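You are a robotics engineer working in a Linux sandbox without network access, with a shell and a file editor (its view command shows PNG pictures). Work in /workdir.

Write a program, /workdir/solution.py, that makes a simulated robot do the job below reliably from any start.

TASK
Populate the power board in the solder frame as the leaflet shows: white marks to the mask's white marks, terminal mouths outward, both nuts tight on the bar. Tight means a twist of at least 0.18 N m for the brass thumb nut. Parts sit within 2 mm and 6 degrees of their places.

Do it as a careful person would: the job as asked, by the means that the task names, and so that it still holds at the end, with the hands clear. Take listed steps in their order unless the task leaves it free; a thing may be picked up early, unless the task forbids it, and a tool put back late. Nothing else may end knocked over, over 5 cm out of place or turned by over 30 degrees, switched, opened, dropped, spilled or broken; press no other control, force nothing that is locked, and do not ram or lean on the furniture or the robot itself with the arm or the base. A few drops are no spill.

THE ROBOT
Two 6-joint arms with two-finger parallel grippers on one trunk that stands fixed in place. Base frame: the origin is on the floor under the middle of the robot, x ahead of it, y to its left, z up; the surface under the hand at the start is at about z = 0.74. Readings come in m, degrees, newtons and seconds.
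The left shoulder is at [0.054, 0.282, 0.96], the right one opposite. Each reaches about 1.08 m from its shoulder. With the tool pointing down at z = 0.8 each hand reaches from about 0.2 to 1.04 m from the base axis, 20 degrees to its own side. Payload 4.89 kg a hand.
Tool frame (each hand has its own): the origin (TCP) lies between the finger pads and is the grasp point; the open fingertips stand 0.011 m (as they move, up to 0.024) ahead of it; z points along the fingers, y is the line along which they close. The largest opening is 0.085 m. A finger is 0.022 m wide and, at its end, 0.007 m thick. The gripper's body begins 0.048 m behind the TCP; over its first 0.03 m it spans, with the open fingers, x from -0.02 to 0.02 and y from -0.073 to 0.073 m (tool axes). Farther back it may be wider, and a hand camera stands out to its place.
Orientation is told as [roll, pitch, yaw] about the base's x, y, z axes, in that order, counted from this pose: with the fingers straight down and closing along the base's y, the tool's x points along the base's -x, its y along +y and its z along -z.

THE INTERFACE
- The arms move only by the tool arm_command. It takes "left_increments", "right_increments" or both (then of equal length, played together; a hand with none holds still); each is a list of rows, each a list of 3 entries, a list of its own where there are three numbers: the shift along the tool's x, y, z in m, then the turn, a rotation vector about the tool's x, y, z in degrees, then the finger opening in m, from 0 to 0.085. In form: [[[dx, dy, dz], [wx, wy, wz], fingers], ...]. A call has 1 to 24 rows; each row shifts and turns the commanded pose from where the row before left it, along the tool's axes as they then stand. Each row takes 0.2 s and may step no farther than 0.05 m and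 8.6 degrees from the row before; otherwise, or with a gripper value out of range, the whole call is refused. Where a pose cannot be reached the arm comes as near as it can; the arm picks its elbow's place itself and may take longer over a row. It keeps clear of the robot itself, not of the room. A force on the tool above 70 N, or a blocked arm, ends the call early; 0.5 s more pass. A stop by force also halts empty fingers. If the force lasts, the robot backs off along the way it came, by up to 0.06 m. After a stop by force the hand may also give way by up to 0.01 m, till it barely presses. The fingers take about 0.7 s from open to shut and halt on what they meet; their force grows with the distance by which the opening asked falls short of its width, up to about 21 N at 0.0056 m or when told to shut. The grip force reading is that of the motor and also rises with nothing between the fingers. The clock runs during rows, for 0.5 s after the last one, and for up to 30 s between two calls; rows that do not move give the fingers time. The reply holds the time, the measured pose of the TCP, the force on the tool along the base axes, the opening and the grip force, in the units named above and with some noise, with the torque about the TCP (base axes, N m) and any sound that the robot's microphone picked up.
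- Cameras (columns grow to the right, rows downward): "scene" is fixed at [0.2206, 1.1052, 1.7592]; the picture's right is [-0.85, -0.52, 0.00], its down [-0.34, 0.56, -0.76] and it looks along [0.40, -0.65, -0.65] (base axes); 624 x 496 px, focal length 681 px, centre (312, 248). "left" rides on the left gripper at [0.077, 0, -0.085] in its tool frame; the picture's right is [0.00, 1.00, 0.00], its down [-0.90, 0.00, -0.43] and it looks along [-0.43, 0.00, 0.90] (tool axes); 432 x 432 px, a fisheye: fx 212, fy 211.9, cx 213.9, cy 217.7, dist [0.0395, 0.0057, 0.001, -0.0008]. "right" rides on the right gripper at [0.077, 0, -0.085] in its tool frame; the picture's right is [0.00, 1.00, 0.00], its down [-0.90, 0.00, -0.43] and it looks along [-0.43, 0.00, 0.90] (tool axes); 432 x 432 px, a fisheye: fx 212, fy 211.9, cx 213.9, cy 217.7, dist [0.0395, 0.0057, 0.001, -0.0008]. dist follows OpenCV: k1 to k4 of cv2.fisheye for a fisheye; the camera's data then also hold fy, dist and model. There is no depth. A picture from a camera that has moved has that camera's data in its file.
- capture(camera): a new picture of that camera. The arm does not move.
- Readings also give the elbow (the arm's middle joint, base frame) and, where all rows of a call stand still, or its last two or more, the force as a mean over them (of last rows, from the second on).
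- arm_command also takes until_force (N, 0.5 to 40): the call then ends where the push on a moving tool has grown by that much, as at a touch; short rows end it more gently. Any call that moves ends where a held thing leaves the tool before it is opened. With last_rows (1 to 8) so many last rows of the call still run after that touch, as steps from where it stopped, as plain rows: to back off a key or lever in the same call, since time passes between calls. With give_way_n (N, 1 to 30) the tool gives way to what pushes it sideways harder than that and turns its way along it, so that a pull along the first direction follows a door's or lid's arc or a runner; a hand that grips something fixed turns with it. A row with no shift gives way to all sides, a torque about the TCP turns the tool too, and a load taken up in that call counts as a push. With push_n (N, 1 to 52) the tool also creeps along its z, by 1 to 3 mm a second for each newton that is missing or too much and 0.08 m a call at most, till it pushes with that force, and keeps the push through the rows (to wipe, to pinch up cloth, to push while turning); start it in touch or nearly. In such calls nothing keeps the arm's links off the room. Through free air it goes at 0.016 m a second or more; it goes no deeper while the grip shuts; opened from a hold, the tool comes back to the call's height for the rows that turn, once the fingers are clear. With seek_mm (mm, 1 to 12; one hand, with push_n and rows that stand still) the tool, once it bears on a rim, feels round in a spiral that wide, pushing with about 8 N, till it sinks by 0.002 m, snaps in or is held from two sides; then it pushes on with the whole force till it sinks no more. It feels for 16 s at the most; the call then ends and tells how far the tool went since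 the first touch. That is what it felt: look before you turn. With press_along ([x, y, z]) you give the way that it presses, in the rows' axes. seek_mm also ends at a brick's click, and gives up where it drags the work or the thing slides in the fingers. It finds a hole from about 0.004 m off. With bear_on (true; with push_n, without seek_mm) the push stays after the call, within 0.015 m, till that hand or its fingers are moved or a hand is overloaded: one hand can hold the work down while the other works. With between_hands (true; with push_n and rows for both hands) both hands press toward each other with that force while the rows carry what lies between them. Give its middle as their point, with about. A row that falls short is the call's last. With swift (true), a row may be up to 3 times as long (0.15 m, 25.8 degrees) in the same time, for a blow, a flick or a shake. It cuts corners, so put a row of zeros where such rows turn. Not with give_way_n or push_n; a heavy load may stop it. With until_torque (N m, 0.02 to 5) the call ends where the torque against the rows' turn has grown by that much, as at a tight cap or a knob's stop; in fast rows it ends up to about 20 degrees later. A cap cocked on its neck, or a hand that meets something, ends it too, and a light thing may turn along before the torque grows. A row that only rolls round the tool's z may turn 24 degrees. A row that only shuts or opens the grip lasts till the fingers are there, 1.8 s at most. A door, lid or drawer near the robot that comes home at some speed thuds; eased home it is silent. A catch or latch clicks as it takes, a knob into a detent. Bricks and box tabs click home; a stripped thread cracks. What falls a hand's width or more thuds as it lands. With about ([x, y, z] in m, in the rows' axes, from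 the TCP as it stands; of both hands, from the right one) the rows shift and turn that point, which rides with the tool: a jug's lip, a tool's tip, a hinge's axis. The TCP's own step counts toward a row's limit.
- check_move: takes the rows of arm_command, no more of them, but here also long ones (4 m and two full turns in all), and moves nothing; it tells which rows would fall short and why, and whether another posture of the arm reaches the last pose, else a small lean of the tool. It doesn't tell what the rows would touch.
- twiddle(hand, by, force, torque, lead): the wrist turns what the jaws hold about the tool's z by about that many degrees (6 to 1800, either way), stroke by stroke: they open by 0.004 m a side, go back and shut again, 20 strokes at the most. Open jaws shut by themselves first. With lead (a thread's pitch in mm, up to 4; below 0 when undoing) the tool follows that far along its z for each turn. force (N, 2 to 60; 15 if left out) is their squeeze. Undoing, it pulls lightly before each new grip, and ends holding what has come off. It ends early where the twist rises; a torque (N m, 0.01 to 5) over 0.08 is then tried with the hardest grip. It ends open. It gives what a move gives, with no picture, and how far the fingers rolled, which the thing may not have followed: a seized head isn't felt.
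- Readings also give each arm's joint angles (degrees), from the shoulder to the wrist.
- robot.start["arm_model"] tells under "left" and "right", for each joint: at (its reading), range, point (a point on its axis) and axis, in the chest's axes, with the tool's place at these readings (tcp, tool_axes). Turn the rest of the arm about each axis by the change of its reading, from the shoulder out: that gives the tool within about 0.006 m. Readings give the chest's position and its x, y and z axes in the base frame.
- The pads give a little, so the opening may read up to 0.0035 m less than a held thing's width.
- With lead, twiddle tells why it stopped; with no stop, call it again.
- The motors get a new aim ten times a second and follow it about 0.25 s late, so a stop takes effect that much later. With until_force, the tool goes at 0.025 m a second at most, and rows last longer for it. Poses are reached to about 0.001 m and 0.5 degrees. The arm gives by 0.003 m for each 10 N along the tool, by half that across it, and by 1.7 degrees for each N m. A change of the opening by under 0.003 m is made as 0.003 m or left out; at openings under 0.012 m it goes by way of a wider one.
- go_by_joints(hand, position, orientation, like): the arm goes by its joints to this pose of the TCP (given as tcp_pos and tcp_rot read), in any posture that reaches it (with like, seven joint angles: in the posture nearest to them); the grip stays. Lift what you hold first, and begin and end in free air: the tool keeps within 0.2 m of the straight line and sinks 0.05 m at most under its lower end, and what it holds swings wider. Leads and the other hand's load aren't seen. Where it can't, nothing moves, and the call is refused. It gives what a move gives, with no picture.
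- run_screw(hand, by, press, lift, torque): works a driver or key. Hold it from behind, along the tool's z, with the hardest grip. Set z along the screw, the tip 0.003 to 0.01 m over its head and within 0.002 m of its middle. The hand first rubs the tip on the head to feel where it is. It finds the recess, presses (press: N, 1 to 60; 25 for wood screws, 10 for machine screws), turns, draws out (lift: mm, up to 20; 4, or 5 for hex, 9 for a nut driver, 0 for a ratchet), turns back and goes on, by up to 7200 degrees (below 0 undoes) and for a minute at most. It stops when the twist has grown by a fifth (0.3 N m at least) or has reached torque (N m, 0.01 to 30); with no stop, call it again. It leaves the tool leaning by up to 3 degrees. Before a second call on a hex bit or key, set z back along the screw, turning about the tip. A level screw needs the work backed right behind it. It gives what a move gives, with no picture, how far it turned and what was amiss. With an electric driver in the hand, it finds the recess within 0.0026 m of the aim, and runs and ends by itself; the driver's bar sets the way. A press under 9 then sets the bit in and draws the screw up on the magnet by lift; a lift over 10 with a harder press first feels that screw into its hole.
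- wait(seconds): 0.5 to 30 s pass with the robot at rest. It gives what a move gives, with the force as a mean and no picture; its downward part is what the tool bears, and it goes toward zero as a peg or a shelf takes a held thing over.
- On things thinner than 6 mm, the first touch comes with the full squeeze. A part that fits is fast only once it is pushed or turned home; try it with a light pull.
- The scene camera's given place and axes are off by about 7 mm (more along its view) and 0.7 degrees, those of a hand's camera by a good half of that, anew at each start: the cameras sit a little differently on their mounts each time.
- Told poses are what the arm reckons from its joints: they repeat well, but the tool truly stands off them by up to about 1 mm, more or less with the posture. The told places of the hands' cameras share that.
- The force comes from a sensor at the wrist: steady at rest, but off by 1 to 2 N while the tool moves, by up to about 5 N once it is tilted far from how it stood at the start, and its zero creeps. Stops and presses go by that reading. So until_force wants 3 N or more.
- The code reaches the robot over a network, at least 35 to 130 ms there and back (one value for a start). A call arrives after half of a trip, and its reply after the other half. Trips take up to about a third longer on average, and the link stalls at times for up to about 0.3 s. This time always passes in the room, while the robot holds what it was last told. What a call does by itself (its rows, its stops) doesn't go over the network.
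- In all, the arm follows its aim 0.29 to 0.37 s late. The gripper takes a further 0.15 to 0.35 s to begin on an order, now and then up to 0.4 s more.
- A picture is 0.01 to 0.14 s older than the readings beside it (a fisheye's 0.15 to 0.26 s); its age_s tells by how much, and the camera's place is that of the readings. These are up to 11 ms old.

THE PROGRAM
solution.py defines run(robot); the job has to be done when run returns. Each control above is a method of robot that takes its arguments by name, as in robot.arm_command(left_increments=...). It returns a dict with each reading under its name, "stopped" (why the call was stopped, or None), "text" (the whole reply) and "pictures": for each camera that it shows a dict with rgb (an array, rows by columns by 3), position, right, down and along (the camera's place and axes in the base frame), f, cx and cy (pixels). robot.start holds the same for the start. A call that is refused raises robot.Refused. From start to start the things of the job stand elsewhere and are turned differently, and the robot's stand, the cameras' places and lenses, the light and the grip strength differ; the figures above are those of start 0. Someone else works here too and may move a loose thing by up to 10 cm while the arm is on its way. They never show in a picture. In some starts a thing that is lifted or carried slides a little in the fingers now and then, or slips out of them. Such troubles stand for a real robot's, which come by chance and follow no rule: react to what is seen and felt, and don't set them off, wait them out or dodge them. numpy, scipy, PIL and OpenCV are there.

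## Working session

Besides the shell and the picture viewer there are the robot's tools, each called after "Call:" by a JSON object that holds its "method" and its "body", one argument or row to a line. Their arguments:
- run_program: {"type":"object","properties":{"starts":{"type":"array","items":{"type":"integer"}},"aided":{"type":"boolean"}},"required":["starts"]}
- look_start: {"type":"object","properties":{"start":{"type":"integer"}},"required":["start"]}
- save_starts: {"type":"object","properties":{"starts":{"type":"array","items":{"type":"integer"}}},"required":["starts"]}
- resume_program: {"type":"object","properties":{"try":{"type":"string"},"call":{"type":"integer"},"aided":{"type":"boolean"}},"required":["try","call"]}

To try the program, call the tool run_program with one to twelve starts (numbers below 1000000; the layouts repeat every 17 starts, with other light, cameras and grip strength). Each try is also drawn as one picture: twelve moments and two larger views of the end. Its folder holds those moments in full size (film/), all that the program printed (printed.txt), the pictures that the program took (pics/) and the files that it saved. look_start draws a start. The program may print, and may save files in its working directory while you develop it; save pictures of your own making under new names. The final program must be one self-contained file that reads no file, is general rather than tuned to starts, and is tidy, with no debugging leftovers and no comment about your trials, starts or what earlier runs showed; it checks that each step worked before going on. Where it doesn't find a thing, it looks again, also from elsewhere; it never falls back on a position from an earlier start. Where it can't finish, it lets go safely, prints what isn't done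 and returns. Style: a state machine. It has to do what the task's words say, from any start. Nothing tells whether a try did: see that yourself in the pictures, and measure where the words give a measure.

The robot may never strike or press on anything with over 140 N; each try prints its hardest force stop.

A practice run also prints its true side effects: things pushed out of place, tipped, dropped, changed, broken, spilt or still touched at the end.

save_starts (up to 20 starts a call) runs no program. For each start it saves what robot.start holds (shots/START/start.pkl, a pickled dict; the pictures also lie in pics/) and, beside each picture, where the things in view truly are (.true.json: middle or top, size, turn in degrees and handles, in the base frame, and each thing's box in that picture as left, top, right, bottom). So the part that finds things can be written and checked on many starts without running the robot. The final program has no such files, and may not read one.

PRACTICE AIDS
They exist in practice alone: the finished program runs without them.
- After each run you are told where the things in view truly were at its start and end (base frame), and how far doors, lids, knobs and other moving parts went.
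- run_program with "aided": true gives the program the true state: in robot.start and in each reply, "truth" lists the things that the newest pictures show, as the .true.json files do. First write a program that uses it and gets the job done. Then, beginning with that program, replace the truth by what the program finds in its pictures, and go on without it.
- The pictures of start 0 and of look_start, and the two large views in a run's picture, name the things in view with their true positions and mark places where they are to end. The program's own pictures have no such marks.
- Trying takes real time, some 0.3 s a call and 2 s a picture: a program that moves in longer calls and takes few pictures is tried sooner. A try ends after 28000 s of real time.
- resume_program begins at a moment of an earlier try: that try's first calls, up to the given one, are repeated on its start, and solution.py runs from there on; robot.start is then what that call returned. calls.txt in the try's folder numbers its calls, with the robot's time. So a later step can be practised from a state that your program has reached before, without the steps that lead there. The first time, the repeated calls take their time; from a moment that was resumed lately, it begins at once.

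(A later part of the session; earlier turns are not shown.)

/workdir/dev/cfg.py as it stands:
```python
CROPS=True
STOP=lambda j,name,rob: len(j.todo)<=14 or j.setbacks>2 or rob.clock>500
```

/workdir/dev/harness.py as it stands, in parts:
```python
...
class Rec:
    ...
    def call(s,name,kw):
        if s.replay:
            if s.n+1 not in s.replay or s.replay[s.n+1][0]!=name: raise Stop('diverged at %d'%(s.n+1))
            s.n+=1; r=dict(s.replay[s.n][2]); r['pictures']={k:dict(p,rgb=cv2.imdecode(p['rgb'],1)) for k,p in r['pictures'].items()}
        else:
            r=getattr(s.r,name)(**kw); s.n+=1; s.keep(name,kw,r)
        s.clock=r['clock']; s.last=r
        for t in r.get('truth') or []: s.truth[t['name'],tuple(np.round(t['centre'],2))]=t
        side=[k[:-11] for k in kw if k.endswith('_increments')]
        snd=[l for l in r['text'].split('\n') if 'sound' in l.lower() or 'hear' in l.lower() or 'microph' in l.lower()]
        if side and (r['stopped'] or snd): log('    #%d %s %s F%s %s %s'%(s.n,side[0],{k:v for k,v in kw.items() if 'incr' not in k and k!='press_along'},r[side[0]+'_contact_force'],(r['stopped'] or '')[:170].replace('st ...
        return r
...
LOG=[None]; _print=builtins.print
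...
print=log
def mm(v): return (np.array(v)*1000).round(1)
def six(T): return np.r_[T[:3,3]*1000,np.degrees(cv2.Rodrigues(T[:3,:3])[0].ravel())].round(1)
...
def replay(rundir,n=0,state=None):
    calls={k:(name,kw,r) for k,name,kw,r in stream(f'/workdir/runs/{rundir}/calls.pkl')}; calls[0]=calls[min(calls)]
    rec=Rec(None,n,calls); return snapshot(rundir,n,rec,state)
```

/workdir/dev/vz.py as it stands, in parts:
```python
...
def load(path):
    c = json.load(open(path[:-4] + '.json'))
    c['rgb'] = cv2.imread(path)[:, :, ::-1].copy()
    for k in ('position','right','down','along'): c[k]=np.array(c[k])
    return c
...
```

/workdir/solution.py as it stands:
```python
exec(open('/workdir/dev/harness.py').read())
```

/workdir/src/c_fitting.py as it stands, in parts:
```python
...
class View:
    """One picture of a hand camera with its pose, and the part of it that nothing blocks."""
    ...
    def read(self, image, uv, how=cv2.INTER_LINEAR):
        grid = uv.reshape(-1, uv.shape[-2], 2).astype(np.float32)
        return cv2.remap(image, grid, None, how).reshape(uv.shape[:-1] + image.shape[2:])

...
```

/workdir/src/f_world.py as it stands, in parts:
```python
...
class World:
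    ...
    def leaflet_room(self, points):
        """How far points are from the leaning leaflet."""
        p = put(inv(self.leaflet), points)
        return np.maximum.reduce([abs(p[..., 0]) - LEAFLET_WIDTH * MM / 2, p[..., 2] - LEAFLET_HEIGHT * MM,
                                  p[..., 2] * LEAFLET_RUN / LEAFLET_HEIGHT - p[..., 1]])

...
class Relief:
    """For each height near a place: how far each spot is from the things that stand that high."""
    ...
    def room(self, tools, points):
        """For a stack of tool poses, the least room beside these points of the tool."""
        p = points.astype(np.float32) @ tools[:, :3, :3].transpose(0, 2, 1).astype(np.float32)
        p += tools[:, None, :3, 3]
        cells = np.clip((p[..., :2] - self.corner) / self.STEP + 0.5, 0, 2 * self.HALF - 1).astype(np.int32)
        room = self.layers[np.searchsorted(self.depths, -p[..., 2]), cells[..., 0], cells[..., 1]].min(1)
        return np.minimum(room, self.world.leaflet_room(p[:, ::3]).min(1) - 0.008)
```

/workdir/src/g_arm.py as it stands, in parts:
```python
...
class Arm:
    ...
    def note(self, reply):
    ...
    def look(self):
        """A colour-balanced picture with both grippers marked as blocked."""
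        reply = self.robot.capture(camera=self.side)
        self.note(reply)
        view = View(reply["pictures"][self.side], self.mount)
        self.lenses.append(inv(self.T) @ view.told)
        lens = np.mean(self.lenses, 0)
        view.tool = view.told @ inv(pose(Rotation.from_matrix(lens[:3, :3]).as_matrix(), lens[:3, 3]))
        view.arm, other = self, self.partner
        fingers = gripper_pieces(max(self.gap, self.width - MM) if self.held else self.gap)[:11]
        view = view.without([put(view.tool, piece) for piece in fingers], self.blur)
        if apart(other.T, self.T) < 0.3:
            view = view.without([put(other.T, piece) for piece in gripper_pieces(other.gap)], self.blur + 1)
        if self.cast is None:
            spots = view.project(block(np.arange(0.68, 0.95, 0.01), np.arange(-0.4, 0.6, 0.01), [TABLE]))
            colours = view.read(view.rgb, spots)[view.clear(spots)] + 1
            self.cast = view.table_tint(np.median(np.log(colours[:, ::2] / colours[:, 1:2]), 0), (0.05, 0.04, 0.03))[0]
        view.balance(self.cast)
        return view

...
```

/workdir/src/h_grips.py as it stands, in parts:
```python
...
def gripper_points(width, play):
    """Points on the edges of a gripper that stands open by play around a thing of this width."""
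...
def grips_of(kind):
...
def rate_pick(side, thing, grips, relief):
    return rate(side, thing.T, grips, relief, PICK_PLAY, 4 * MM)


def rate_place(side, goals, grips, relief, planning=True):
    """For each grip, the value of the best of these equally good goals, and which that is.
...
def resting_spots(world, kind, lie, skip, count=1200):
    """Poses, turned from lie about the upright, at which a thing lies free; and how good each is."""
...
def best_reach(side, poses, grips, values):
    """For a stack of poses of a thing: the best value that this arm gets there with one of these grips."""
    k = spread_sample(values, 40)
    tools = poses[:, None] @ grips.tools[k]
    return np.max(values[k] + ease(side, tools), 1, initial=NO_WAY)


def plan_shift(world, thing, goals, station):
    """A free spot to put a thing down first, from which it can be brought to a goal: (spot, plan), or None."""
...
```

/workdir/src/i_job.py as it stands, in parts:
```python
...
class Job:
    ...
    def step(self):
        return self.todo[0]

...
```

```bash
cd /workdir; cat src/d_kinds.py; cat dev/crops.py; ls runs; ls runs/014*; cat runs/014*/calls.txt | cut -c1-200 | head
```

```text
# ---------------------------------------------------------------- what the things look like (sizes in mm)

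LEAD = 4.5
WHITE, DARK = (1, 1, 1), (-1, -1, -1)
HALF_TURNS = [np.eye(4), turn(Z, 180), turn(X, 180), turn(Y, 180)]
BOX_RESTS = [np.eye(4), turn(X, 90), turn(Y, 90)]


def brick(width, depth, height, at=(0, 0, 0)):
    return block((-width / 2, width / 2), (-depth / 2, depth / 2), (-height / 2, height / 2)) + at


def slab(width, depth, z0, z1, at=(0, 0)):
    return brick(width, depth, z1 - z0, (*at, (z0 + z1) / 2))


class Cue:
    """A sign of how a thing is turned: some spots are lighter than others (or than a level) by about step."""

    def __init__(self, light, dark, normal, step=60.0, image="light", slack=-0.2):
        self.light, self.dark = (spots if np.isscalar(spots) else np.array(spots) * MM for spots in (light, dark))
        self.normal, self.step, self.image, self.slack = np.array(normal, float), step, image, slack
        self.middle = (self.dark if np.isscalar(light) else self.light).mean(0)

    def judge(self, views, T):
        """For a stack of poses: near 1 where the sign shows, below 0 where it should show and does not."""
        total, weights = 0.0, 0.25
        for view in views:
            ray = view.eye - T[:, :3, :3] @ self.middle - T[:, :3, 3]
            weight = np.clip(np.sum(unit(ray) * (T[:, :3, :3] @ self.normal), 1) + self.slack, 0, 0.5)
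            weight *= np.minimum(0.16 / np.linalg.norm(ray, axis=1), 1.2) ** 2
            levels = []
            for spots in (self.light, self.dark):
                if not np.isscalar(spots):
                    uv = view.project(spots @ T[:, :3, :3].transpose(0, 2, 1) + T[:, None, :3, 3])
                    weight = weight * view.clear(uv).all(1)
                    spots = view.read(view.map(self.image), uv).mean(1)
                levels.append(spots)
            total = total + weight * (np.clip((levels[0] - levels[1]) / self.step, -0.3, 1.3) - 0.3)
            weights = weights + weight
        return total / weights


def lead_cue(leads, bottom):
    on = np.array([[x, y, bottom - z] for x, y in leads for z in (2.0, 2.8, 3.6)])
    return Cue(on, np.vstack([on + 3.5 * X, on - 3.5 * X]), -Z, 25.0, "ridge", 0.25)


def band_cue(width, depth, top):
    across = np.linspace(-0.35, 0.35, 5) * depth
    return Cue(block(np.array([2.2, 3.8]) - width / 2, across, [top]),
               block([7.6 - width / 2, width / 2 - 1.8], across, [top]), Z)


class Kind:
    """A sort of thing.

    solids: its convex pieces, with their shades; edges: what shows in a picture; colour: its colour names;
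    turns: the turns that keep its outline, told apart by the cues; rests: how it may lie on a table;
    faces: for each closing direction of a grip, the solid that the pads bear on;
    alike: the turns about its upright axis that make no difference.
    """

    def __init__(self, name, colour, solids, edges=None, cues=(), turns=HALF_TURNS[:2], rests=BOX_RESTS[:1],
                 faces=(), leads=(), prints=(), pale=False, alike=(0,), shades=None):
        self.name, self.colour, self.cues, self.rests, self.pale = name, colour, cues, rests, pale
        self.shades = shades or [colour.split()[0]] * len(solids)
        self.solids = [solid * MM for solid in solids]
        self.edges, self.prints = edges or [Body(solid) for solid in solids], list(prints)
        self.turns, self.alike = np.array(turns), alike
        self.faces = [(around(angle), solid * MM) for angle, solid in faces]
        corners = np.vstack(self.solids)
        self.bottom, self.top = corners[:, 2].min(), corners[:, 2].max()
        tips = [[x * MM, y * MM, self.bottom - LEAD * MM] for x, y in leads]
        self.corners = np.vstack([corners] + tips)
        self.radius = np.linalg.norm(self.corners[:, :2], axis=1).max()
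        self.round = len(faces) > 2


def box_part(name, colour, size, leads, cues, turns=HALF_TURNS, **more):
    body = brick(*size)
    return Kind(name, colour, [body], [Body(brick(*(np.array(size) - 0.4)))], cues + [lead_cue(leads, -size[2] / 2)],
                turns, BOX_RESTS, [(0, body), (90, body)], leads, **more)


def can_part(name, colour, diameter, height, pitch):
    r, h = diameter / 2, height / 2
    body, leads, along = drum(r, -h, h, 48), [(-pitch, 0), (pitch, 0)], np.linspace(7 - h, h - 3, 5)

    def wall(*angles):
        return np.vstack([around(180.0 + angle) * r + along[:, None] * Z for angle in angles])

    cues = [Cue(wall(15 * s, 23 * s), wall(38 * s, 46 * s), around(180.0 + 30 * s)) for s in (1, -1)]
    cues += [Cue(block([-0.76 * r], (-0.3 * r, 0, 0.3 * r), [h]),
                 block((-0.35 * r, 0.3 * r), (-0.6 * r, 0, 0.6 * r), [h]), Z), lead_cue(leads, -h)]
    borders = [(around(180.0 + 30 * s) * r + (5.5 - h) * Z, around(180.0 + 30 * s) * r + (h - 1.5) * Z,
                around(180.0 + 120 * s), around(180.0 + 30 * s)) for s in (1, -1)]
    borders.append(((-0.58 * r, -0.62 * r, h), (-0.58 * r, 0.62 * r, h), X, Z))
    turns = [flip @ turn(Z, angle) for flip in HALF_TURNS[::2] for angle in range(0, 360, 4)]
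    return Kind(name, colour, [body], [Body(drum(r - 0.15, 0.1 - h, h - 0.1, 48))], cues, turns, BOX_RESTS[:2],
                [(angle, body) for angle in range(0, 180, 15)], leads, [Print(*borders)], pale=True)


def choke_part():
    base = slab(26, 17, -15.25, -6.25)
    ring = np.vstack([around(np.arange(0, 360, 12))[:, [0, 2, 1]] * (7.8 + 4.7 * np.cos(a)) + [0, 4.7 * np.sin(a), 2.75]
                      for a in np.radians(np.arange(-90, 91, 30))])
    disc = drum(12.5, -5, 5)[:, [0, 2, 1]] + [0, 0, 2.75]
    rests = [np.eye(4), turn(X, 102), turn(X, -102), turn(Y, 90), turn(Y, -90)]
    return Kind("choke", "black green orange", [base, disc], [Body(base), Body(ring)], turns=HALF_TURNS[:1],
                rests=rests, faces=[(0, base), (90, disc)], leads=block((-8, 8), (-5, 5), [0])[:, :2], alike=(0, 180))


def nut_part():
    head = drum(13, -5, 5)
    cues = [Cue(drum(4.6, z, z, 4), [[0, 0, z]], np.sign(z) * Z, 1.0, "brass") for z in (5, -11)]
    return Kind("nut", "brass", [head, drum(6, -11, -5)], [Body(drum(12.8, -5, 5))], cues, HALF_TURNS[::2],
                [np.eye(4), turn(X, 90), turn(X, 55)], [(angle, head) for angle in range(0, 180, 30)],
                alike=range(0, 360, 30))


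BIG = can_part("large capacitor", "black", 25, 35, 5)
PURPLE = can_part("purple capacitor", "purple", 18, 27, 3.75)
CHOKE, NUT = choke_part(), nut_part()
RELAY = box_part("relay", "black", (29, 14, 22), block((-10.6, 4, 10.5), (-3.8, 3.8), [0])[:, :2],
                 [band_cue(29, 14, 11)], pale=True)
TRANSFORMER = box_part("transformer", "blue", (33, 28, 27), [(-10, -10), (-10, 10), (7, -10), (7, 10)],
                       [band_cue(33, 28, 13.5)], [turn(X, a) @ T for a in (0, 90) for T in HALF_TURNS], pale=True)
FILM = box_part("film capacitor", "red", (27, 12, 22), [(-11, 0), (11, 0)],
                [Cue(block(range(-8, 9, 2), [6 * s], (1.5, 2.8)), block(range(-8, 9, 2), [6 * s], (-1.5, -2.8)),
                     s * Y, 35.0) for s in (1, -1)], alike=(0, 180))
TERMINAL = box_part("terminal", "grey", (24, 15, 22), [(-7.5, 2.5), (0, 2.5), (7.5, 2.5)],
                    [Cue(110.0, block((-10.8, -3.75, 3.75, 10.8), (-5, 0, 5), [11]), Z),
                     Cue(block((-10, -3.75, 3.75, 10), (-5, -2), [-11]), 40.0, -Z),
                     Cue(block((-7.5, 0, 7.5), [-7.5], (7, 8.5)), block((-7.5, 0, 7.5), [-7.5], (-3, -1)), -Y),
                     Cue(block((-7.5, 0, 7.5), [7.5], (-3, -1)), 40.0, Y)],
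                    [turn(Y, a) @ T for a in (0, 90) for T in HALF_TURNS])
PARTS = {CHOKE: 1, BIG: 2, FILM: 2, TRANSFORMER: 1, PURPLE: 2, TERMINAL: 2, RELAY: 2, NUT: 2}

# The frame's axes: x along its length, y away from the posts, z up from the table.
LEDGE, BOARD_TOP, PLATE_TOP, MASK_TOP, SHOULDER, BAR_TOP, STUD_TOP = 8.4, 10.0, 13.0, 18.0, 37.3, 47.3, 59.0
POSTS = [(-128, -44), (128, -44)]
PINS = [(-107.6, 36), (107.6, 36)]
HEAT_SINK = (0, 44)

# The leaflet's step, the part, the middle of its window, and the turn that brings mark to mark or mouth outward.
WINDOWS = [(4, CHOKE, (43, 43), 0), (4, BIG, (-43, 43), 90), (4, BIG, (-80, 43), 90),
           (5, FILM, (80, 43), 0), (5, FILM, (-30, 0), 90), (5, TRANSFORMER, (-70, 0), 0),
           (6, PURPLE, (38, 0), 180), (6, PURPLE, (76, 0), 90),
           (7, TERMINAL, (-75, -44), 0), (7, TERMINAL, (75, -44), 0), (7, RELAY, (-26, -44), 0), (7, RELAY, (26, -44), 0)]


def window_outline(kind, at, yaw):
    width, depth = np.ptp(kind.solids[0][:, :2], axis=0) / MM + 0.6
    return circle(width, at) if kind.round else oblong(*((depth, width) if yaw % 180 else (width, depth)), at)


def frame_kind():
    posts = [drum(7.5, PLATE_TOP, SHOULDER, 24, at) for at in POSTS]
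    solids = [slab(46, 168, 0, PLATE_TOP, (119 * s, 0)) for s in (1, -1)]
    solids += [slab(284, 24, 0, PLATE_TOP, (0, 72 * s)) for s in (1, -1)]
    solids += [slab(284, 10, 0, 19, (0, 79 * s)) for s in (1, -1)] + posts
    solids += [drum(2.6, SHOULDER, STUD_TOP, 8, at) for at in POSTS] + [drum(2, PLATE_TOP, 25, 8, at) for at in PINS]
    edges = [Rim(oblong(192, 120), [(0, 3), (0, 8)], DARK, hole=True)]
    edges += [Rim(oblong(284, 10, (0, 79 * s)), [(0, 19)], WHITE) for s in (1, -1)] + [Body(post) for post in posts]
    label = np.arange(-28, 29, 4)
    cues = [Cue(block(label, [79], [19]), block(label, [-79], [19]), Z),
            Cue(block((-128, 128), (-47, -41), [SHOULDER]), block((-128, 128), (47, 41), [SHOULDER]), Z)]
    return Kind("frame", "slate", solids, edges, cues, shades=["black grey"] * 12)


def board_kind():
    sink = slab(34, 20, 1.6, 33.6, HEAT_SINK)
    spots = block((-12, -6, 0, 6, 12), (40, 44, 48), [12])
    return Kind("board", "green", [slab(200, 128, 0, 1.6), sink],
                [Rim(oblong(200, 128), [(0, 1.6), (0, 0)], None), Body(sink, DARK, 1.5)],
                [Cue(spots * [1, -1, 1], spots, Z, 30.0)], faces=[(0, sink), (90, sink)], shades=["green", "black grey"])


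def mask_kind():
    knob = drum(10, 15, 35)
    edges = [Rim(oblong(230, 136), [(0, 5), (0, 0)], (1, 0, -1)), Body(knob, DARK, 1.2)]
    edges += [Rim(window_outline(*window[1:]), [(0, 2.6), (0, 0)], (1, 0, -1), hole=True) for window in WINDOWS]
    label = block(np.arange(-22, 23, 4), (-64.5, -59.5), [5])
    return Kind("mask", "orange", [slab(230, 136, 0, 5), knob], edges, [Cue(label, label * [1, -1, 1], Z)],
                faces=[(angle, knob) for angle in range(0, 180, 15)], shades=["orange", "black"])


def bar_kind():
    body = slab(274, 16, 0, 10)
    return Kind("bar", "blue", [body, slab(170, 12, -4, 0)], [Body(body, step=1.5)], turns=HALF_TURNS[:1],
                faces=[(90, slab(40, 16, 0, 10))], alike=(0, 180))


FRAME, BOARD, MASK, BAR = frame_kind(), board_kind(), mask_kind(), bar_kind()
FOAM = Kind("foam", "pink", [slab(178, 116, 0, 11)], [Rim(oblong(170, 108), [(0, 11)], (0, -1, 0))],
            turns=HALF_TURNS[:1])
LEAFLET_WIDTH, LEAFLET_HEIGHT, LEAFLET_RUN = 427, 260, 150
import sys; exec(open('/workdir/dev/base.py').read())
C=[cv2.imdecode(c,1) for c in pickle.load(open(f'/workdir/runs/{sys.argv[1]}/crops.pkl','rb'))]; print(len(C))
if len(sys.argv)>2: C=C[int(sys.argv[2]):int(sys.argv[3])]
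save('/workdir/v/a.png',tile(C[:48],8))
002_start0
003_start0
004_start0
005_start0
006_start0
007_start0
008_start0
009_start0
010_start0
011_start0
012_start0
012_start1
012_start2
013_start0
014_start0
calls.pkl
calls.txt
film
film.png
log.txt
pics
printed.txt
snaps.pkl
solution.py
1 2.5 s arm_command
2 5.0 s arm_command
3 5.0 s capture
```

```bash
cd /workdir; cat > /tmp/a.py <<'E'
import pickle
f=open('runs/014_start0/calls.pkl','rb')
while True:
    try: n,name,kw,r=pickle.load(f)
    except EOFError: break
    print(n,name,list(r.keys()),[(k,list(p.keys())) for k,p in r['pictures'].items()]); print((r.get('text') or '')[:900])
E
python3 /tmp/a.py
```

```text
0 start ['stopped', 'text', 'clock', 'left_tcp_pos', 'left_tcp_rot', 'left_contact_force', 'left_wrist_torque', 'left_finger_gap', 'left_grip_force', 'left_joint angles', 'left_elbow', 'right_tcp_pos', 'right_tcp_rot', 'right_contact_force', 'right_wrist_torque', 'right_finger_gap', 'right_grip_force', 'right_joint angles', 'right_elbow', 'chest position', 'chest axes', 'pictures', 'arm_model'] []
clock: 0.0
left_tcp_pos: [0.56, 0.2649, 1.0374]
left_tcp_rot: [0.0, 0.0, 0.0]
left_contact_force: [0.0, 0.0, 0.0]
left_wrist_torque: [0.0, 0.0, 0.0]
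left_finger_gap: 0.0852
left_grip_force: 0.1
left_joint angles: [2.4, 3.8, 0.0, 101.6, 105.4, 90.0, 2.4]
left_elbow: [0.0881, 0.412, 1.3841]
right_tcp_pos: [0.6526, -0.22, 1.0172]
right_tcp_rot: [0.0, 0.0, -0.1]
right_contact_force: [0.0, 0.0, 0.0]
right_wrist_torque: [0.0, 0.0, 0.0]
right_finger_gap: 0.0852
right_grip_force: 0.1
right_joint angles: [6.3, 18.3, 0.0, 87.1, 105.4, 90.0, 6.3]
right_elbow: [0.192, -0.399, 1.3638]
chest position: [-0.0002, -0.0001, 0.96]
chest axes: [[1.0, -0.0004, 0.0], [0.0004, 1.0, 0.0], [0.0, 0.0, 1.0]]
1 arm_command ['stopped', 'text', 'clock', 'left_tcp_pos', 'left_tcp_rot', 'left_contact_force', 'left_wrist_torque', 'left_finger_gap', 'left_grip_force', 'left_joint angles', 'left_elbow', 'right_tcp_pos', 'right_tcp_rot', 'right_contact_force', 'right_wrist_torque', 'right_finger_gap', 'right_grip_force', 'right_joint angles', 'right_elbow', "right joints allow a turn about the tool's z of", 'chest position', 'chest axes', 'pictures'] []
clock: 2.5
left_tcp_pos: [0.56, 0.2652, 1.0374]
left_tcp_rot: [0.0, 0.0, 0.0]
left_contact_force: [0.3, -0.2, 0.0]
left_wrist_torque: [0.04, 0.05, 0.01]
left_finger_gap: 0.0852
left_grip_force: 0.0
left_joint angles: [2.4, 3.8, 0.0, 101.6, 105.5, 90.0, 2.4]
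left_elbow: [0.0881, 0.412, 1.3841]
right_tcp_pos: [0.5499, -0.4794, 1.0001]
right_tcp_rot: [0.2, -0.1, -0.1]
right_contact_force: [0.2, 0.2, -0.1]
right_wrist_torque: [-0.04, 0.04, 0.0]
right_finger_gap: 0.0852
right_grip_force: 0.0
right_joint angles: [-22.8, 1.3, 0.0, 110.1, 111.4, 89.8, -22.7]
right_elbow: [0.0709, -0.417, 1.3848]
right joints allow a turn about the tool's z of: [190.0, -150.0]
chest position: [-0.0002, -0.0001, 0.96]
chest axes: [[1.0, -0.0001, 0.0], [0.0001, 1.0, 0.0], [0.0, 0.0, 1.0]]
2 arm_command ['stopped', 'text', 'clock', 'left_tcp_pos', 'left_tcp_rot', 'left_contact_force', 'left_mean force', 'left_wrist_torque', 'left_finger_gap', 'left_grip_force', 'left_joint angles', 'left_elbow', 'right_tcp_pos', 'right_tcp_rot', 'right_contact_force', 'right_mean force', 'right_wrist_torque', 'right_finger_gap', 'right_grip_force', 'right_joint angles', 'right_elbow', "left joints allow a turn about the tool's z of", 'chest position', 'chest axes', 'pictures'] []
clock: 5.0
left_tcp_pos: [0.7209, 0.4006, 0.9109]
left_tcp_rot: [0.0, 0.0, 0.0]
left_contact_force: [-0.2, -0.5, 0.1]
left_mean force: [0.09, -0.22, -0.14]
left_wrist_torque: [0.09, -0.02, -0.01]
left_finger_gap: 0.0852
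left_grip_force: 0.1
left_joint angles: [-10.0, 28.1, 0.0, 89.5, 117.6, 90.0, -10.0]
left_elbow: [0.2579, 0.448, 1.3351]
right_tcp_pos: [0.55, -0.4794, 0.9999]
right_tcp_rot: [0.0, 0.0, -0.1]
right_contact_force: [0.2, 0.3, 0.3]
right_mean force: [0.22, 0.13, 0.28]
right_wrist_torque: [-0.03, 0.04, 0.01]
right_finger_gap: 0.0852
right_grip_force: 0.0
right_joint angles: [-22.7, 1.3, 0.0, 110.0, 111.3, 90.0, -22.6]
right_elbow: [0.072, -0.4171, 1.3849]
left joints allow a turn about the tool's z of: [160.0, -180.0]
chest position: [-0.0001, 0.0, 0.96]
chest axes: [[1.0, 0.0, -0.0001], [0.0, 1.0, -0.0001], [0.0001, 0.0001, 1.0]]
3 capture ['stopped', 'text', 'taken', 'pictures'] [('left', ['position', 'right', 'down', 'along', 'f', 'cx', 'cy', 'fy', 'dist', 'model', 'age_s', 'rgb'])]
taken
```

```bash
cd /workdir; python3 - <<'E'
import re
p='src/g_arm.py'; s=open(p).read()
s=s.replace('''        reply = self.robot.capture(camera=self.side)
        self.note(reply)
        view = View(reply["pictures"][self.side], self.mount)
''','''        view = View(self.robot.capture(camera=self.side)["pictures"][self.side], self.mount)
''')
open(p,'w').write(s)
p='dev/harness.py'; s=open(p).read()
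s=s.replace("s.clock=r['clock']; s.last=r","s.clock=r.get('clock',s.clock); s.last=r")
open(p,'w').write(s)
E
cat solution.py
```

```text
exec(open('/workdir/dev/harness.py').read())
```

Call:
{"method": "run_program", "body": {
  "starts": [0]
}}

```text
start 0: the program ran to its end; ended at 292 s after 118 calls; force stops 0; side effects: none; picture: runs/015_start0/film.png
truly, at the start (base frame, m): solder frame middle [0.895, 0.1, 0.769], turned -90.0 degrees; blue transformer middle [0.774, 0.28, 0.756], turned 3.0 degrees; large black capacitor middle [1.028, 0.22, 0.753], turned -20.0 degrees; large black capacitor middle [0.854, -0.14, 0.755], turned 88.0 degrees; upright copper choke middle [0.686, -0.014, 0.757], turned 98.0 degrees; red film capacitor middle [0.688, -0.09, 0.746], turned 99.0 degrees; red film capacitor middle [0.689, 0.496, 0.746], turned -1.0 degrees; purple capacitor middle [1.006, 0.13, 0.749], turned -106.0 degrees; purple capacitor middle [0.713, 0.142, 0.749], turned 148.0 degrees; black relay middle [0.78, 0.521, 0.753], turned 84.0 degrees; black relay middle [0.673, -0.204, 0.753], turned -149.0 degrees; grey terminal block middle [0.693, 0.169, 0.747], turned 85.0 degrees; grey terminal block middle [0.716, -0.344, 0.747], turned 84.0 degrees; bare power board middle [0.962, 0.515, 0.757], turned -155.0 degrees; brown placement mask middle [0.94, -0.222, 0.757], turned -91.0 degrees; blue hold-down bar middle [0.752, 0.111, 0.747], turned -91.0 degrees
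truly, at the end (base frame, m): solder frame middle [0.895, 0.1, 0.769], turned -90.0 degrees; blue transformer middle [0.774, 0.28, 0.756], turned 3.0 degrees; large black capacitor middle [1.028, 0.22, 0.753], turned -20.0 degrees; large black capacitor middle [0.846, -0.141, 0.752], turned 86.0 degrees; upright copper choke middle [0.937, 0.056, 0.763], turned 90.0 degrees; red film capacitor middle [0.688, -0.09, 0.746], turned 99.0 degrees; red film capacitor middle [0.689, 0.496, 0.746], turned -1.0 degrees; purple capacitor middle [1.006, 0.13, 0.749], turned -106.0 degrees; purple capacitor middle [0.713, 0.142, 0.749], turned 148.0 degrees; black relay middle [0.78, 0.521, 0.753], turned 84.0 degrees; black relay middle [0.673, -0.204, 0.753], turned -149.0 degrees; grey terminal block middle [0.693, 0.169, 0.747], turned 85.0 degrees; grey terminal block middle [0.716, -0.344, 0.747], turned 84.0 degrees; bare power board middle [0.895, 0.1, 0.765], turned -90.0 degrees; brown placement mask middle [0.895, 0.099, 0.77], turned -90.0 degrees; blue hold-down bar middle [0.752, 0.111, 0.747], turned -91.0 degrees
left ['large capacitor', 'large capacitor', 'film capacitor', 'film capacitor', 'transformer', 'purple capacitor', 'purple capacitor', 'terminal', 'terminal', 'relay', 'relay', 'bar', 'nut', 'nut'] setbacks 0 {} real 383 cpu 165
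```

```bash
cd /workdir; cat runs/015_start0/log.txt; python3 dev/crops.py 015_start0
```

```text
#0 t0 CALIBRATE board
    fit_large foam 4 0.74 [0.8 1.7 0.3] yaw 3.15
    fit_large foam 4 0.77 [1.2 0.  0.7] yaw -3.03
    fit_large bar 4 0.75 [ 2.6  2.2 -0.9] yaw -1.09
    fit_large mask 4 0.46 [0. 0. 0.] yaw 0.00
    fit_large mask 4 0.70 [2.6 0.6 0.3] yaw -0.79
    fit_large board 4 0.58 [ 0.7 -0.6 -0. ] yaw 0.86
    fit_large board 4 0.83 [ 0.5 -0.8  0.2] yaw 0.84
    identify red [688. 494.] film capacitor@[688. 495. 747.] z[ 0.01 -1.    0.02] x[ 1.    0.01 -0.03] m1.49 s0.8
    identify red [690. -90.] film capacitor@[692. -90. 745.] z[ 0.99  0.14 -0.01] x[-0.14  0.99  0.04] m1.48 s0.9
    identify purple [714. 144.] purple capacitor@[716. 142. 753.] z[-0.77 -0.38 -0.52] x[-0.58  0.75  0.32] m1.04 s0.1
    identify purple [1008.  130.] purple capacitor@[1009.  131.  749.] z[-0.96  0.29  0.02] x[-0.28 -0.92 -0.26] m1.29 s0.8
    identify blue [780. 286.] transformer@[774. 280. 756.] z[ 0.01 -0.03  1.  ] x[-0.14 -0.99 -0.03] m1.15 s0.5
    identify brass [770. -70.] nut@[772. -68. 753.] z[-0.69 -0.45 -0.57] x[-0.49  0.86 -0.09] m1.24 s0.1
    identify brass [710. 236.] nut@[708. 234. 750.] z[-0.03 -0.01  1.  ] x[ 1.   -0.    0.03] m1.85 s0.7
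    identify brass [816.  82.] None
    identify brass [816. 108.] None
    identify black [ 852. -134.] large capacitor@[ 856. -140.  754.] z[ 0.99 -0.01  0.15] x[ 0.03  0.99 -0.15] m1.46 s0.6
    identify black [782. 524.] relay@[779. 523. 756.] z[-0.03  0.05  1.  ] x[ 0.12  0.99 -0.04] m1.50 s0.2
    identify black [1034.  212.] large capacitor@[1029.  223.  753.] z[ 0.34  0.94 -0.01] x[ 0.9  -0.33 -0.3 ] m1.38 s0.6
    identify black [684. -12.] choke@[686. -14. 759.] z[-0.02  0.01  1.  ] x[-0.13  0.99 -0.01] m1.42 s9.0
    identify black [ 670. -206.] relay@[ 673. -204.  755.] z[-0.    0.03  1.  ] x[-0.86 -0.52  0.01] m1.42 s0.3
    identify black [800. 296.] None
    identify black [960. 512.] None
    identify black [800. 296.] None
    identify grey [ 718. -346.] terminal@[ 717. -345.  747.] z[ 1.   -0.09  0.02] x[0.09 0.99 0.05] m1.66 s0.4
    identify grey [696. 170.] terminal@[695. 169. 747.] z[ 1.   -0.1   0.02] x[ 0.1   1.   -0.02] m1.60 s0.9
    identify grey [886. 450.] None
    mounts (array([-1.6, -5.9, -0. , -0.1,  0.2, -1. ]), array([ 0.007, -0.114], dtype=float32)) (array([-1.3, -1.2,  5.3, -0.4, -0.4, -0.2]), array([ 0.002, -0.121], dtype=float32)) leaflet [1057.   21.  740.] station [0.722 0.    0.74 ] 
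      frame@[896. 100. 740.] z[0. 0. 1.] x[ 0. -1.  0.] m1.00 s0.0 
      foam@[770. 391. 740.] z[0.02 0.   1.  ] x[-0.  1. -0.] m1.00 s0.0 
      foam@[ 770. -191.  741.] z[0.01 0.   1.  ] x[ 0.  1. -0.] m1.00 s0.0 
      bar@[752. 111. 743.] z[ 0. -0.  1.] x[0.02 1.   0.  ] m1.00 s0.0 
      mask@[ 940. -222.  740.] z[ 0.01 -0.    1.  ] x[-0.01 -1.   -0.  ] m1.00 s0.0 
      board@[962. 516. 740.] z[-0. -0.  1.] x[-0.91 -0.42 -0.  ] m1.00 s0.0
#52 t84 CHOOSE board
#52 t84 LOOK board
    fit_large board 3 0.83 [ 0.6 -1.1 -0. ] yaw 0.08
    identify black [962. 506.] None
    identify grey [864. 502.] None
#58 t124 PLAN board
    plan left tilt 10 w [34.] merit [1.47] spot None
#58 t124 PICK board
    confirm True [-0.3  0.2  0.1]
    feel short 0.4
    shut True gap 34.1 width 34.0 F [-0.2 -0.9 -0.7]
    fit_grip left 1 share 0.86 move [-0.4 -0.1 -0.8] [-0.2 -0.1 -0.2] off [0. 0. 0.] gap 34.1
#65 t146 CARRY board
#65 t146 PUT_IN board
    fit_grip left 1 share 0.87 move [ 0.1 -0.   0. ] [-0.  -0.1  0. ] off [0. 0. 0.] gap 34.1
    #69 left {'until_force': 4.0} F[0.2, -1.6, -1.7] row 17 (left hand): the force on the tool changed by as much as was asked; the commanded pose now lies on the row's line, as far along as the tool got 
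    feel short 2.4
    seat True off [-0.  -0.1  0.9] F [ 0.2 -1.6 -1.7] tilt 10
#71 t158 CHECK board
    fit_large frame 1 0.90 [-0.4 -0.4 -0.2] yaw 0.09
    sits True 1 0.94 0.33 [1.1 0.5 0.5]
#72 t158 CHOOSE mask
#72 t158 LOOK mask
    fit_large mask 3 0.69 [0.3 0.4 0. ] yaw -0.10
    identify black [ 840. -140.] None
    identify black [1090. -200.] None
    identify black [ 864. -138.] large capacitor@[ 856. -140.  755.] z[ 0.99 -0.01  0.17] x[ 0.05  0.97 -0.23] m1.24 s0.7
    identify black [1090. -200.] None
#79 t174 PLAN mask
    plan right tilt 20 w [20.] merit [1.5] spot None
#79 t174 PICK mask
    confirm True [ 0.  -0.2 -0.3]
    feel short -0.5
    shut True gap 19.6 width 20.0 F [ 0.5 -0.8  1.5]
    fit_grip right 1 share 0.79 move [-0.2 -0.1  0.1] [-0.2 -0.4 -0. ] off [0. 0. 0.] gap 19.6
#86 t216 CARRY mask
#86 t216 PUT_IN mask
    fit_grip right 1 share 0.72 move [ 0.2 -0.1  0.2] [0.  0.1 0. ] off [0. 0. 0.] gap 19.6
    #90 right {'until_force': 4.0} F[-0.5, -0.7, 2.8] row 16 (right hand): the force on the tool changed by as much as was asked; the commanded pose now lies on the row's line, as far along as the tool got 
    feel short 1.6
    seat True off [-0.3 -0.6  0.1] F [-0.5 -0.7  2.8] tilt 20
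#92 t228 CHECK mask
    fit_large frame 1 0.90 [-0.7 -0.7 -0.6] yaw -0.35
    sits True 1 0.86 0.08 [ 0.6 -0.2  0.8]
#93 t228 CHOOSE choke
#93 t228 LOOK choke
    identify black [686. -14.] choke@[685. -14. 759.] z[ 0. -0.  1.] x[-0.14  0.99  0.  ] m1.38 s9.0
#102 t247 PLAN choke
    plan left tilt 30 w [10.] merit [1.49] spot None
#103 t261 PICK choke
    confirm True [ 0.6  0.3 -0.2]
    feel short -0.1
    shut True gap 9.6 width 10.0 F [ 0.  -1.6 -1.1]
    fit_grip left 1 share 1.00 move [-1.1 -0.1  0.8] [-0.   1.1 -0.4] off [0. 0. 0.] gap 9.6
#110 t273 CARRY choke
#110 t273 PUT_IN choke
    fit_grip left 1 share 1.00 move [ 0.   0.  -0.1] [-0.1  0.1 -0.2] off [0. 0. 0.] gap 9.6
    fit_large mask 1 0.75 [1.  0.3 0.3] yaw 0.21
    #114 left {'until_force': 4.0} F[-0.2, -2.2, -1.0] row 15 (left hand): the force on the tool changed by as much as was asked; the commanded pose now lies on the row's line, as far along as the tool got 
    feel short 8.2
    #115 left {'push_n': 8, 'seek_mm': 3} F[-0.3, -1.4, -1.0] row 3 (left hand): it sank and bears again, or is held from two sides; the commanded pose is now the measured one 
    seat True off [-1.6 -2.7 -0.3] F [-0.3 -1.4 -1. ] tilt 30
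#117 t292 CHECK choke
    fit_large mask 1 0.71 [-0.6 -0.   0.3] yaw 0.00
    sits True 1 0.71 1.5 [-0.1 -0.  -1.4]
STOP stop rule
19
```

View /workdir/v/a.png

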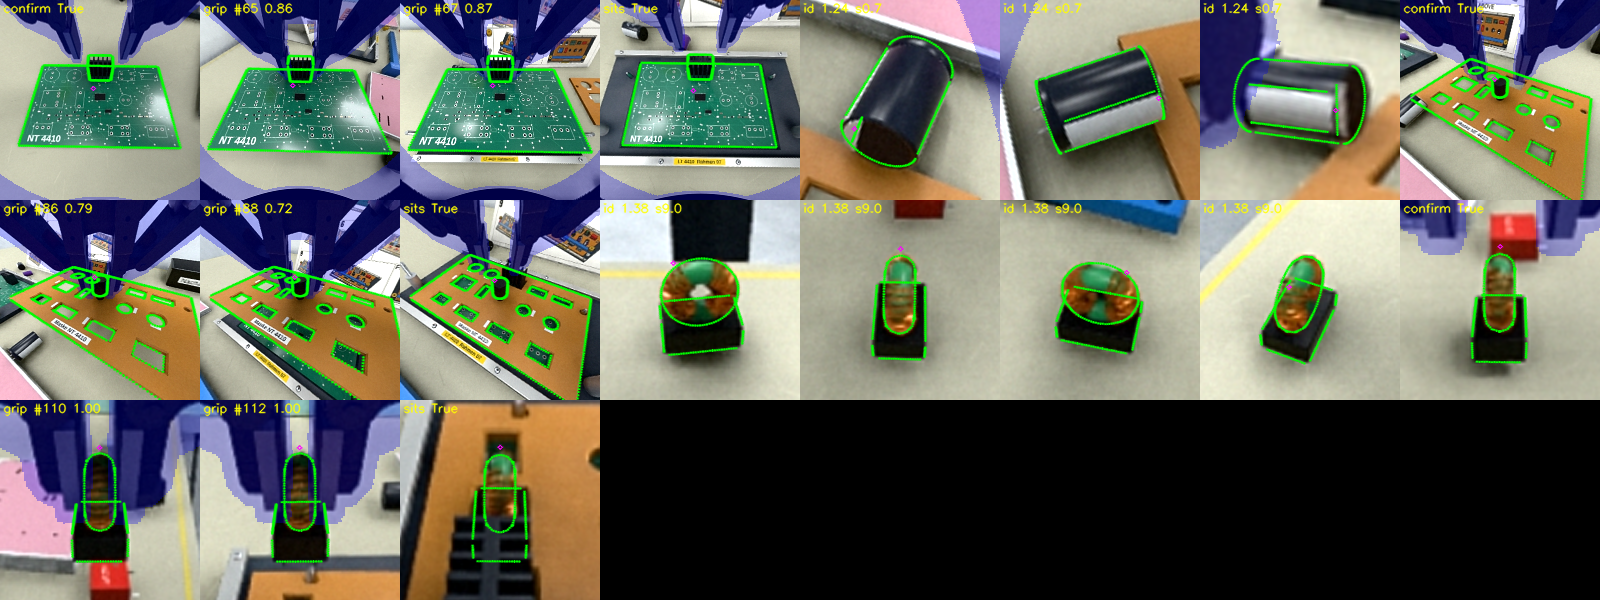

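```bash
cd /workdir; tail -3 runs/015_start0/calls.txt; cat > dev/cfg.py <<'E'
CROPS=True
RESUME=('015_start0',118)
STOP=lambda j,name,rob: len(j.todo)<=9 or j.setbacks>2 or rob.clock>1000 or j.step.tries>3
E
```

```text
116 289.9 s arm_command
117 291.8 s arm_command
118 291.8 s capture
```

Call:
{"method": "resume_program", "body": {
  "try": "015_start0",
  "call": 118
}}

```text
start 0: the program ran to its end; ended at 370 s after 24 calls; force stops 0; side effects: none; picture: runs/016_start0/film.png
truly, at the start (base frame, m): solder frame middle [0.895, 0.1, 0.769], turned -90.0 degrees; blue transformer middle [0.774, 0.28, 0.756], turned 3.0 degrees; large black capacitor middle [1.028, 0.22, 0.753], turned -20.0 degrees; large black capacitor middle [0.854, -0.14, 0.755], turned 88.0 degrees; upright copper choke middle [0.686, -0.014, 0.757], turned 98.0 degrees; red film capacitor middle [0.688, -0.09, 0.746], turned 99.0 degrees; red film capacitor middle [0.689, 0.496, 0.746], turned -1.0 degrees; purple capacitor middle [1.006, 0.13, 0.749], turned -106.0 degrees; purple capacitor middle [0.713, 0.142, 0.749], turned 148.0 degrees; black relay middle [0.78, 0.521, 0.753], turned 84.0 degrees; black relay middle [0.673, -0.204, 0.753], turned -149.0 degrees; grey terminal block middle [0.693, 0.169, 0.747], turned 85.0 degrees; grey terminal block middle [0.716, -0.344, 0.747], turned 84.0 degrees; bare power board middle [0.962, 0.515, 0.757], turned -155.0 degrees; brown placement mask middle [0.94, -0.222, 0.757], turned -91.0 degrees; blue hold-down bar middle [0.752, 0.111, 0.747], turned -91.0 degrees
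truly, at the end (base frame, m): solder frame middle [0.895, 0.1, 0.769], turned -90.0 degrees; blue transformer middle [0.774, 0.28, 0.756], turned 3.0 degrees; large black capacitor middle [1.028, 0.22, 0.753], turned -20.0 degrees; large black capacitor middle [0.846, -0.141, 0.752], turned 86.0 degrees; upright copper choke middle [0.937, 0.056, 0.763], turned 90.0 degrees; red film capacitor middle [0.688, -0.09, 0.746], turned 99.0 degrees; red film capacitor middle [0.689, 0.496, 0.746], turned -1.0 degrees; purple capacitor middle [1.006, 0.13, 0.749], turned -106.0 degrees; purple capacitor middle [0.713, 0.142, 0.749], turned 148.0 degrees; black relay middle [0.78, 0.521, 0.753], turned 84.0 degrees; black relay middle [0.673, -0.204, 0.753], turned -149.0 degrees; grey terminal block middle [0.693, 0.169, 0.747], turned 85.0 degrees; grey terminal block middle [0.716, -0.344, 0.747], turned 84.0 degrees; bare power board middle [0.895, 0.1, 0.765], turned -90.0 degrees; brown placement mask middle [0.895, 0.099, 0.77], turned -90.0 degrees; blue hold-down bar middle [0.752, 0.111, 0.747], turned -91.0 degrees
left ['large capacitor', 'large capacitor', 'film capacitor', 'film capacitor', 'transformer', 'purple capacitor', 'purple capacitor', 'terminal', 'terminal', 'relay', 'relay', 'bar', 'nut', 'nut'] setbacks 0 {} real 109 cpu 52
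```

```bash
cd /workdir; cat runs/016_start0/log.txt; python3 dev/crops.py 016_start0
```

```text
#118 t0 CHOOSE large capacitor
#118 t0 LOOK large capacitor
    identify black [1040.  222.] large capacitor@[1029.  222.  752.] z[0.33 0.95 0.  ] x[ 0.9  -0.31 -0.31] m1.33 s2.1
    identify grey [948. 146.] None
#126 t305 PLAN large capacitor
#126 t305 CHOOSE large capacitor
#126 t305 LOOK large capacitor
    identify black [1038.  218.] large capacitor@[1029.  222.  752.] z[0.31 0.95 0.01] x[ 0.92 -0.3  -0.27] m1.29 s1.7
    identify grey [948. 146.] None
#134 t345 PLAN large capacitor
#134 t345 CHOOSE large capacitor
#134 t345 LOOK large capacitor
    identify black [1032.  212.] large capacitor@[1029.  223.  753.] z[0.33 0.94 0.  ] x[ 0.9  -0.31 -0.29] m1.31 s1.9
    identify grey [948. 146.] None
#142 t370 PLAN large capacitor
#142 t370 CHOOSE large capacitor
STOP stop rule
12
```

View /workdir/v/a.png

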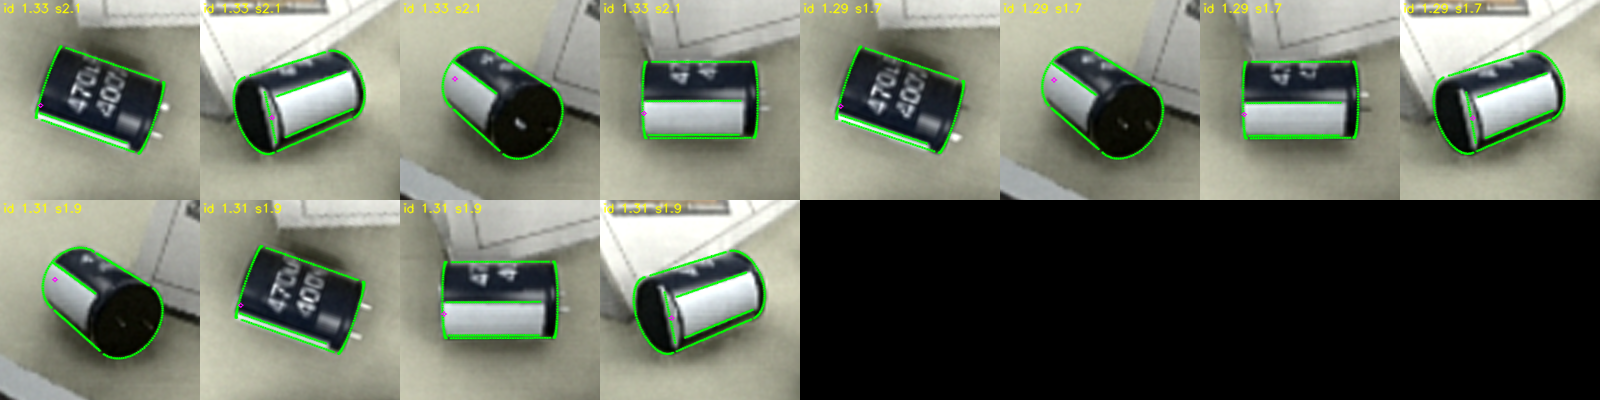

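```bash
cd /workdir; cat > dev/t8.py <<'E'
exec(open('/workdir/dev/harness.py').read()); LOG[0]=sys.stdout
j=replay('016_start0',126,'plan'); w=j.world; t=j.thing
g=grips_of(t.kind); print(len(g.tools)); here=Relief(w,t.at,t)
print(six(w.leaflet))
for side in SIDES:
    t0=time.time()
    for rel in (None,here):
        v=rate_pick(side,t,g,rel); print(side,(v>-50).sum(),v.max(),time.time()-t0)
    goals=j.goals(); there=Relief(w,goals[0][:3,3],t)
    v=rate_place(side,goals,g,there)[0]; print(' place',(v>-50).sum(),v.max())
v=rate_pick('left',t,g,None); k=np.argsort(-v)[:(v>-50).sum():200]
for i in k:
    T=t.T@g.tools[i]; p=put(T,gripper_points(g.widths[i],PICK_PLAY)); lr=w.leaflet_room(p)
    print(round(v[i],2),T[:3,2].round(2),T[:3,1].round(2),'room',mm(here.room(T[None],gripper_points(g.widths[i],PICK_PLAY))),'leaf',mm(lr.min()),mm(put(inv(T),p[np.argmin(lr)])),'low',mm(p[:,2].min()))
E
python3 dev/t8.py
```

```text
25638
[1057.   21.  740.    0.    0.  -90.]
left 1054 0.9373731036463769 0.06218075752258301
left 12 0.6586399509705531 0.10517644882202148
 place 1072 1.4096808854445615
right 0 -97.53734077555993 0.026976585388183594
right 0 -97.53734077555993 0.053932905197143555
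 place 41 0.5776564620945163
0.94 [ 0.43 -0.14 -0.89] [-0.84  0.29 -0.45] room [-12.] leaf 9.0 [-11.  -22.   24.2] low 736.8
0.8 [ 0.43 -0.14 -0.89] [ 0.84 -0.29  0.45] room [-12.] leaf 8.6 [11.  22.  24.2] low 727.8
0.4 [ 0.63 -0.21 -0.75] [-0.7   0.25 -0.67] room [-12.] leaf 0.7 [-11.  -22.   24.2] low 721.8
0.29 [ 0.53 -0.45 -0.72] [ 0.7  -0.25  0.67] room [-12.] leaf 12.0 [11.  22.  24.2] low 729.2
0.07 [ 0.69  0.04 -0.72] [ 0.7  -0.25  0.67] room [-12.] leaf 28.6 [11.  22.  24.2] low 735.2
-0.41 [ 0.71  0.29 -0.64] [-0.7   0.25 -0.67] room [-12.] leaf 27.6 [ 11.  -22.   24.2] low 734.9
```

View /workdir/start0/pics/000_scene.png

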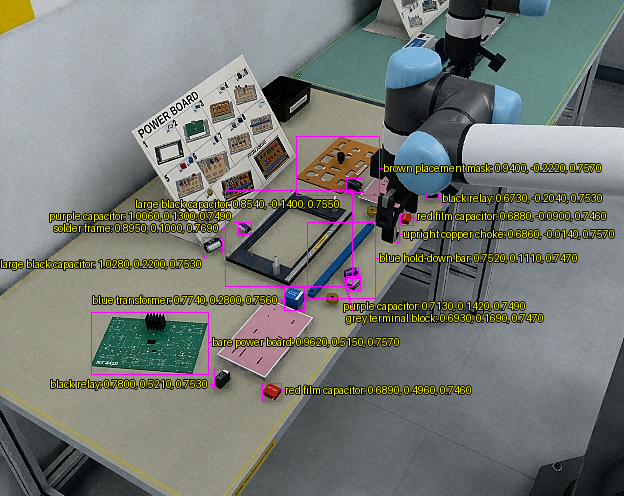

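```bash
cd /workdir; cat > dev/t8.py <<'E'
exec(open('/workdir/dev/harness.py').read()); LOG[0]=sys.stdout
j=replay('016_start0',126,'plan'); w=j.world; t=j.thing
g=grips_of(t.kind); here=Relief(w,t.at,t); goals=j.goals()
v=rate_pick('left',t,g,here)
for i in np.flatnonzero(v>-50):
    T=t.T@g.tools[i]; p=put(T,gripper_points(g.widths[i],PICK_PLAY)); lr=w.leaflet_room(p)
    print(round(v[i],2),T[:3,2].round(2),T[:3,1].round(2),mm(g.tools[i][:3,3]),'room',mm(here.room(T[None],gripper_points(g.widths[i],PICK_PLAY))),'leaf',mm(lr.min()),'low',mm(p[:,2].min()))
t0=time.time()
poses,values=resting_spots(w,t.kind,t.T,[]); print(len(poses),time.time()-t0)
val=values+best_reach('left',poses,g,v); print((val>-50).sum())
_pc=plan_carry
def plan_carry(*a):
    t0=time.time(); r=_pc(*a); print('pc',mm(a[1].at),mm(a[2][0][:3,3]),a[2][0][:3,2],r and r[:2],round(time.time()-t0,2)); return r
print(plan_shift(w,t,goals,j.station))
E
python3 dev/t8.py
```

```text
0.47 [ 0.43 -0.14 -0.89] [-0.84  0.29 -0.45] [-16. -16.  16.] room [5.2] leaf 12.4 low 741.3
0.66 [ 0.43 -0.14 -0.89] [-0.84  0.29 -0.45] [-16. -16.  12.] room [6.5] leaf 13.7 low 741.3
0.66 [ 0.43 -0.14 -0.89] [-0.84  0.29 -0.45] [-16. -16.   8.] room [7.8] leaf 15.0 low 741.3
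0.66 [ 0.43 -0.14 -0.89] [-0.84  0.29 -0.45] [-16. -16.   4.] room [9.1] leaf 16.3 low 741.3
0.66 [ 0.43 -0.14 -0.89] [-0.84  0.29 -0.45] [-16. -16.   0.] room [10.4] leaf 17.6 low 741.2
0.66 [ 0.43 -0.14 -0.89] [-0.84  0.29 -0.45] [-16. -16.  -4.] room [10.7] leaf 18.9 low 741.2
0.44 [ 0.43 -0.14 -0.89] [ 0.84 -0.29  0.45] [-16. -16.  16.] room [6.7] leaf 12.4 low 741.3
0.63 [ 0.43 -0.14 -0.89] [ 0.84 -0.29  0.45] [-16. -16.  12.] room [8.] leaf 13.7 low 741.3
0.63 [ 0.43 -0.14 -0.89] [ 0.84 -0.29  0.45] [-16. -16.   8.] room [9.2] leaf 15.0 low 741.3
0.63 [ 0.43 -0.14 -0.89] [ 0.84 -0.29  0.45] [-16. -16.   4.] room [10.5] leaf 16.3 low 741.3
0.63 [ 0.43 -0.14 -0.89] [ 0.84 -0.29  0.45] [-16. -16.   0.] room [11.8] leaf 17.6 low 741.2
0.63 [ 0.43 -0.14 -0.89] [ 0.84 -0.29  0.45] [-16. -16.  -4.] room [10.7] leaf 18.9 low 741.2
1200 5.081256151199341
944
pc [1028.8  222.5  752.5] [690.   80.  752.6] [ 0.655 -0.755  0.005] None 1.56
pc [1028.8  222.5  752.5] [690.   80.  752.6] [0.755 0.655 0.005] None 0.86
pc [1028.8  222.5  752.5] [690.   50.  752.6] [0.755 0.655 0.005] None 1.51
pc [1028.8  222.5  752.5] [700.   80.  752.6] [-0.19   0.982  0.005] None 1.03
pc [1028.8  222.5  752.5] [690.   40.  752.6] [ 0.945 -0.327  0.005] None 0.96
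pc [1028.8  222.5  752.5] [690.   60.  752.6] [-0.327 -0.945  0.005] None 1.7
None
```

```bash
cd /workdir; for s in 0 1 2; do ls -l --time-style=full-iso runs/012_start$s | awk '{print $7,$9}' | tr '\n' ' '; echo; cat runs/012_start$s/printed.txt | tail -2; done; nproc; free -m
```

```text
  00:00:00.000000000 calls.txt 20:50:25.916374485 film 00:00:00.000000000 film.png 20:50:17.124374485 pics 20:49:26.072083314 printed.txt 20:49:25.512801432 solution.py 20:50:18.968374485 survey.pkl 
  00:00:00.000000000 calls.txt 20:50:23.644374485 film 00:00:00.000000000 film.png 20:50:15.937596024 pics 20:49:25.708726142 printed.txt 20:49:25.152882247 solution.py 20:50:17.696374485 survey.pkl 
  00:00:00.000000000 calls.txt 20:50:22.056374485 film 00:00:00.000000000 film.png 20:50:14.110566860 pics 20:49:25.299944665 printed.txt 20:49:24.753123895 solution.py 20:50:15.956374485 survey.pkl 
2
               total        used        free      shared  buff/cache   available
Mem:            3984         309        3626          13         266        3675
Swap:              0           0           0
```

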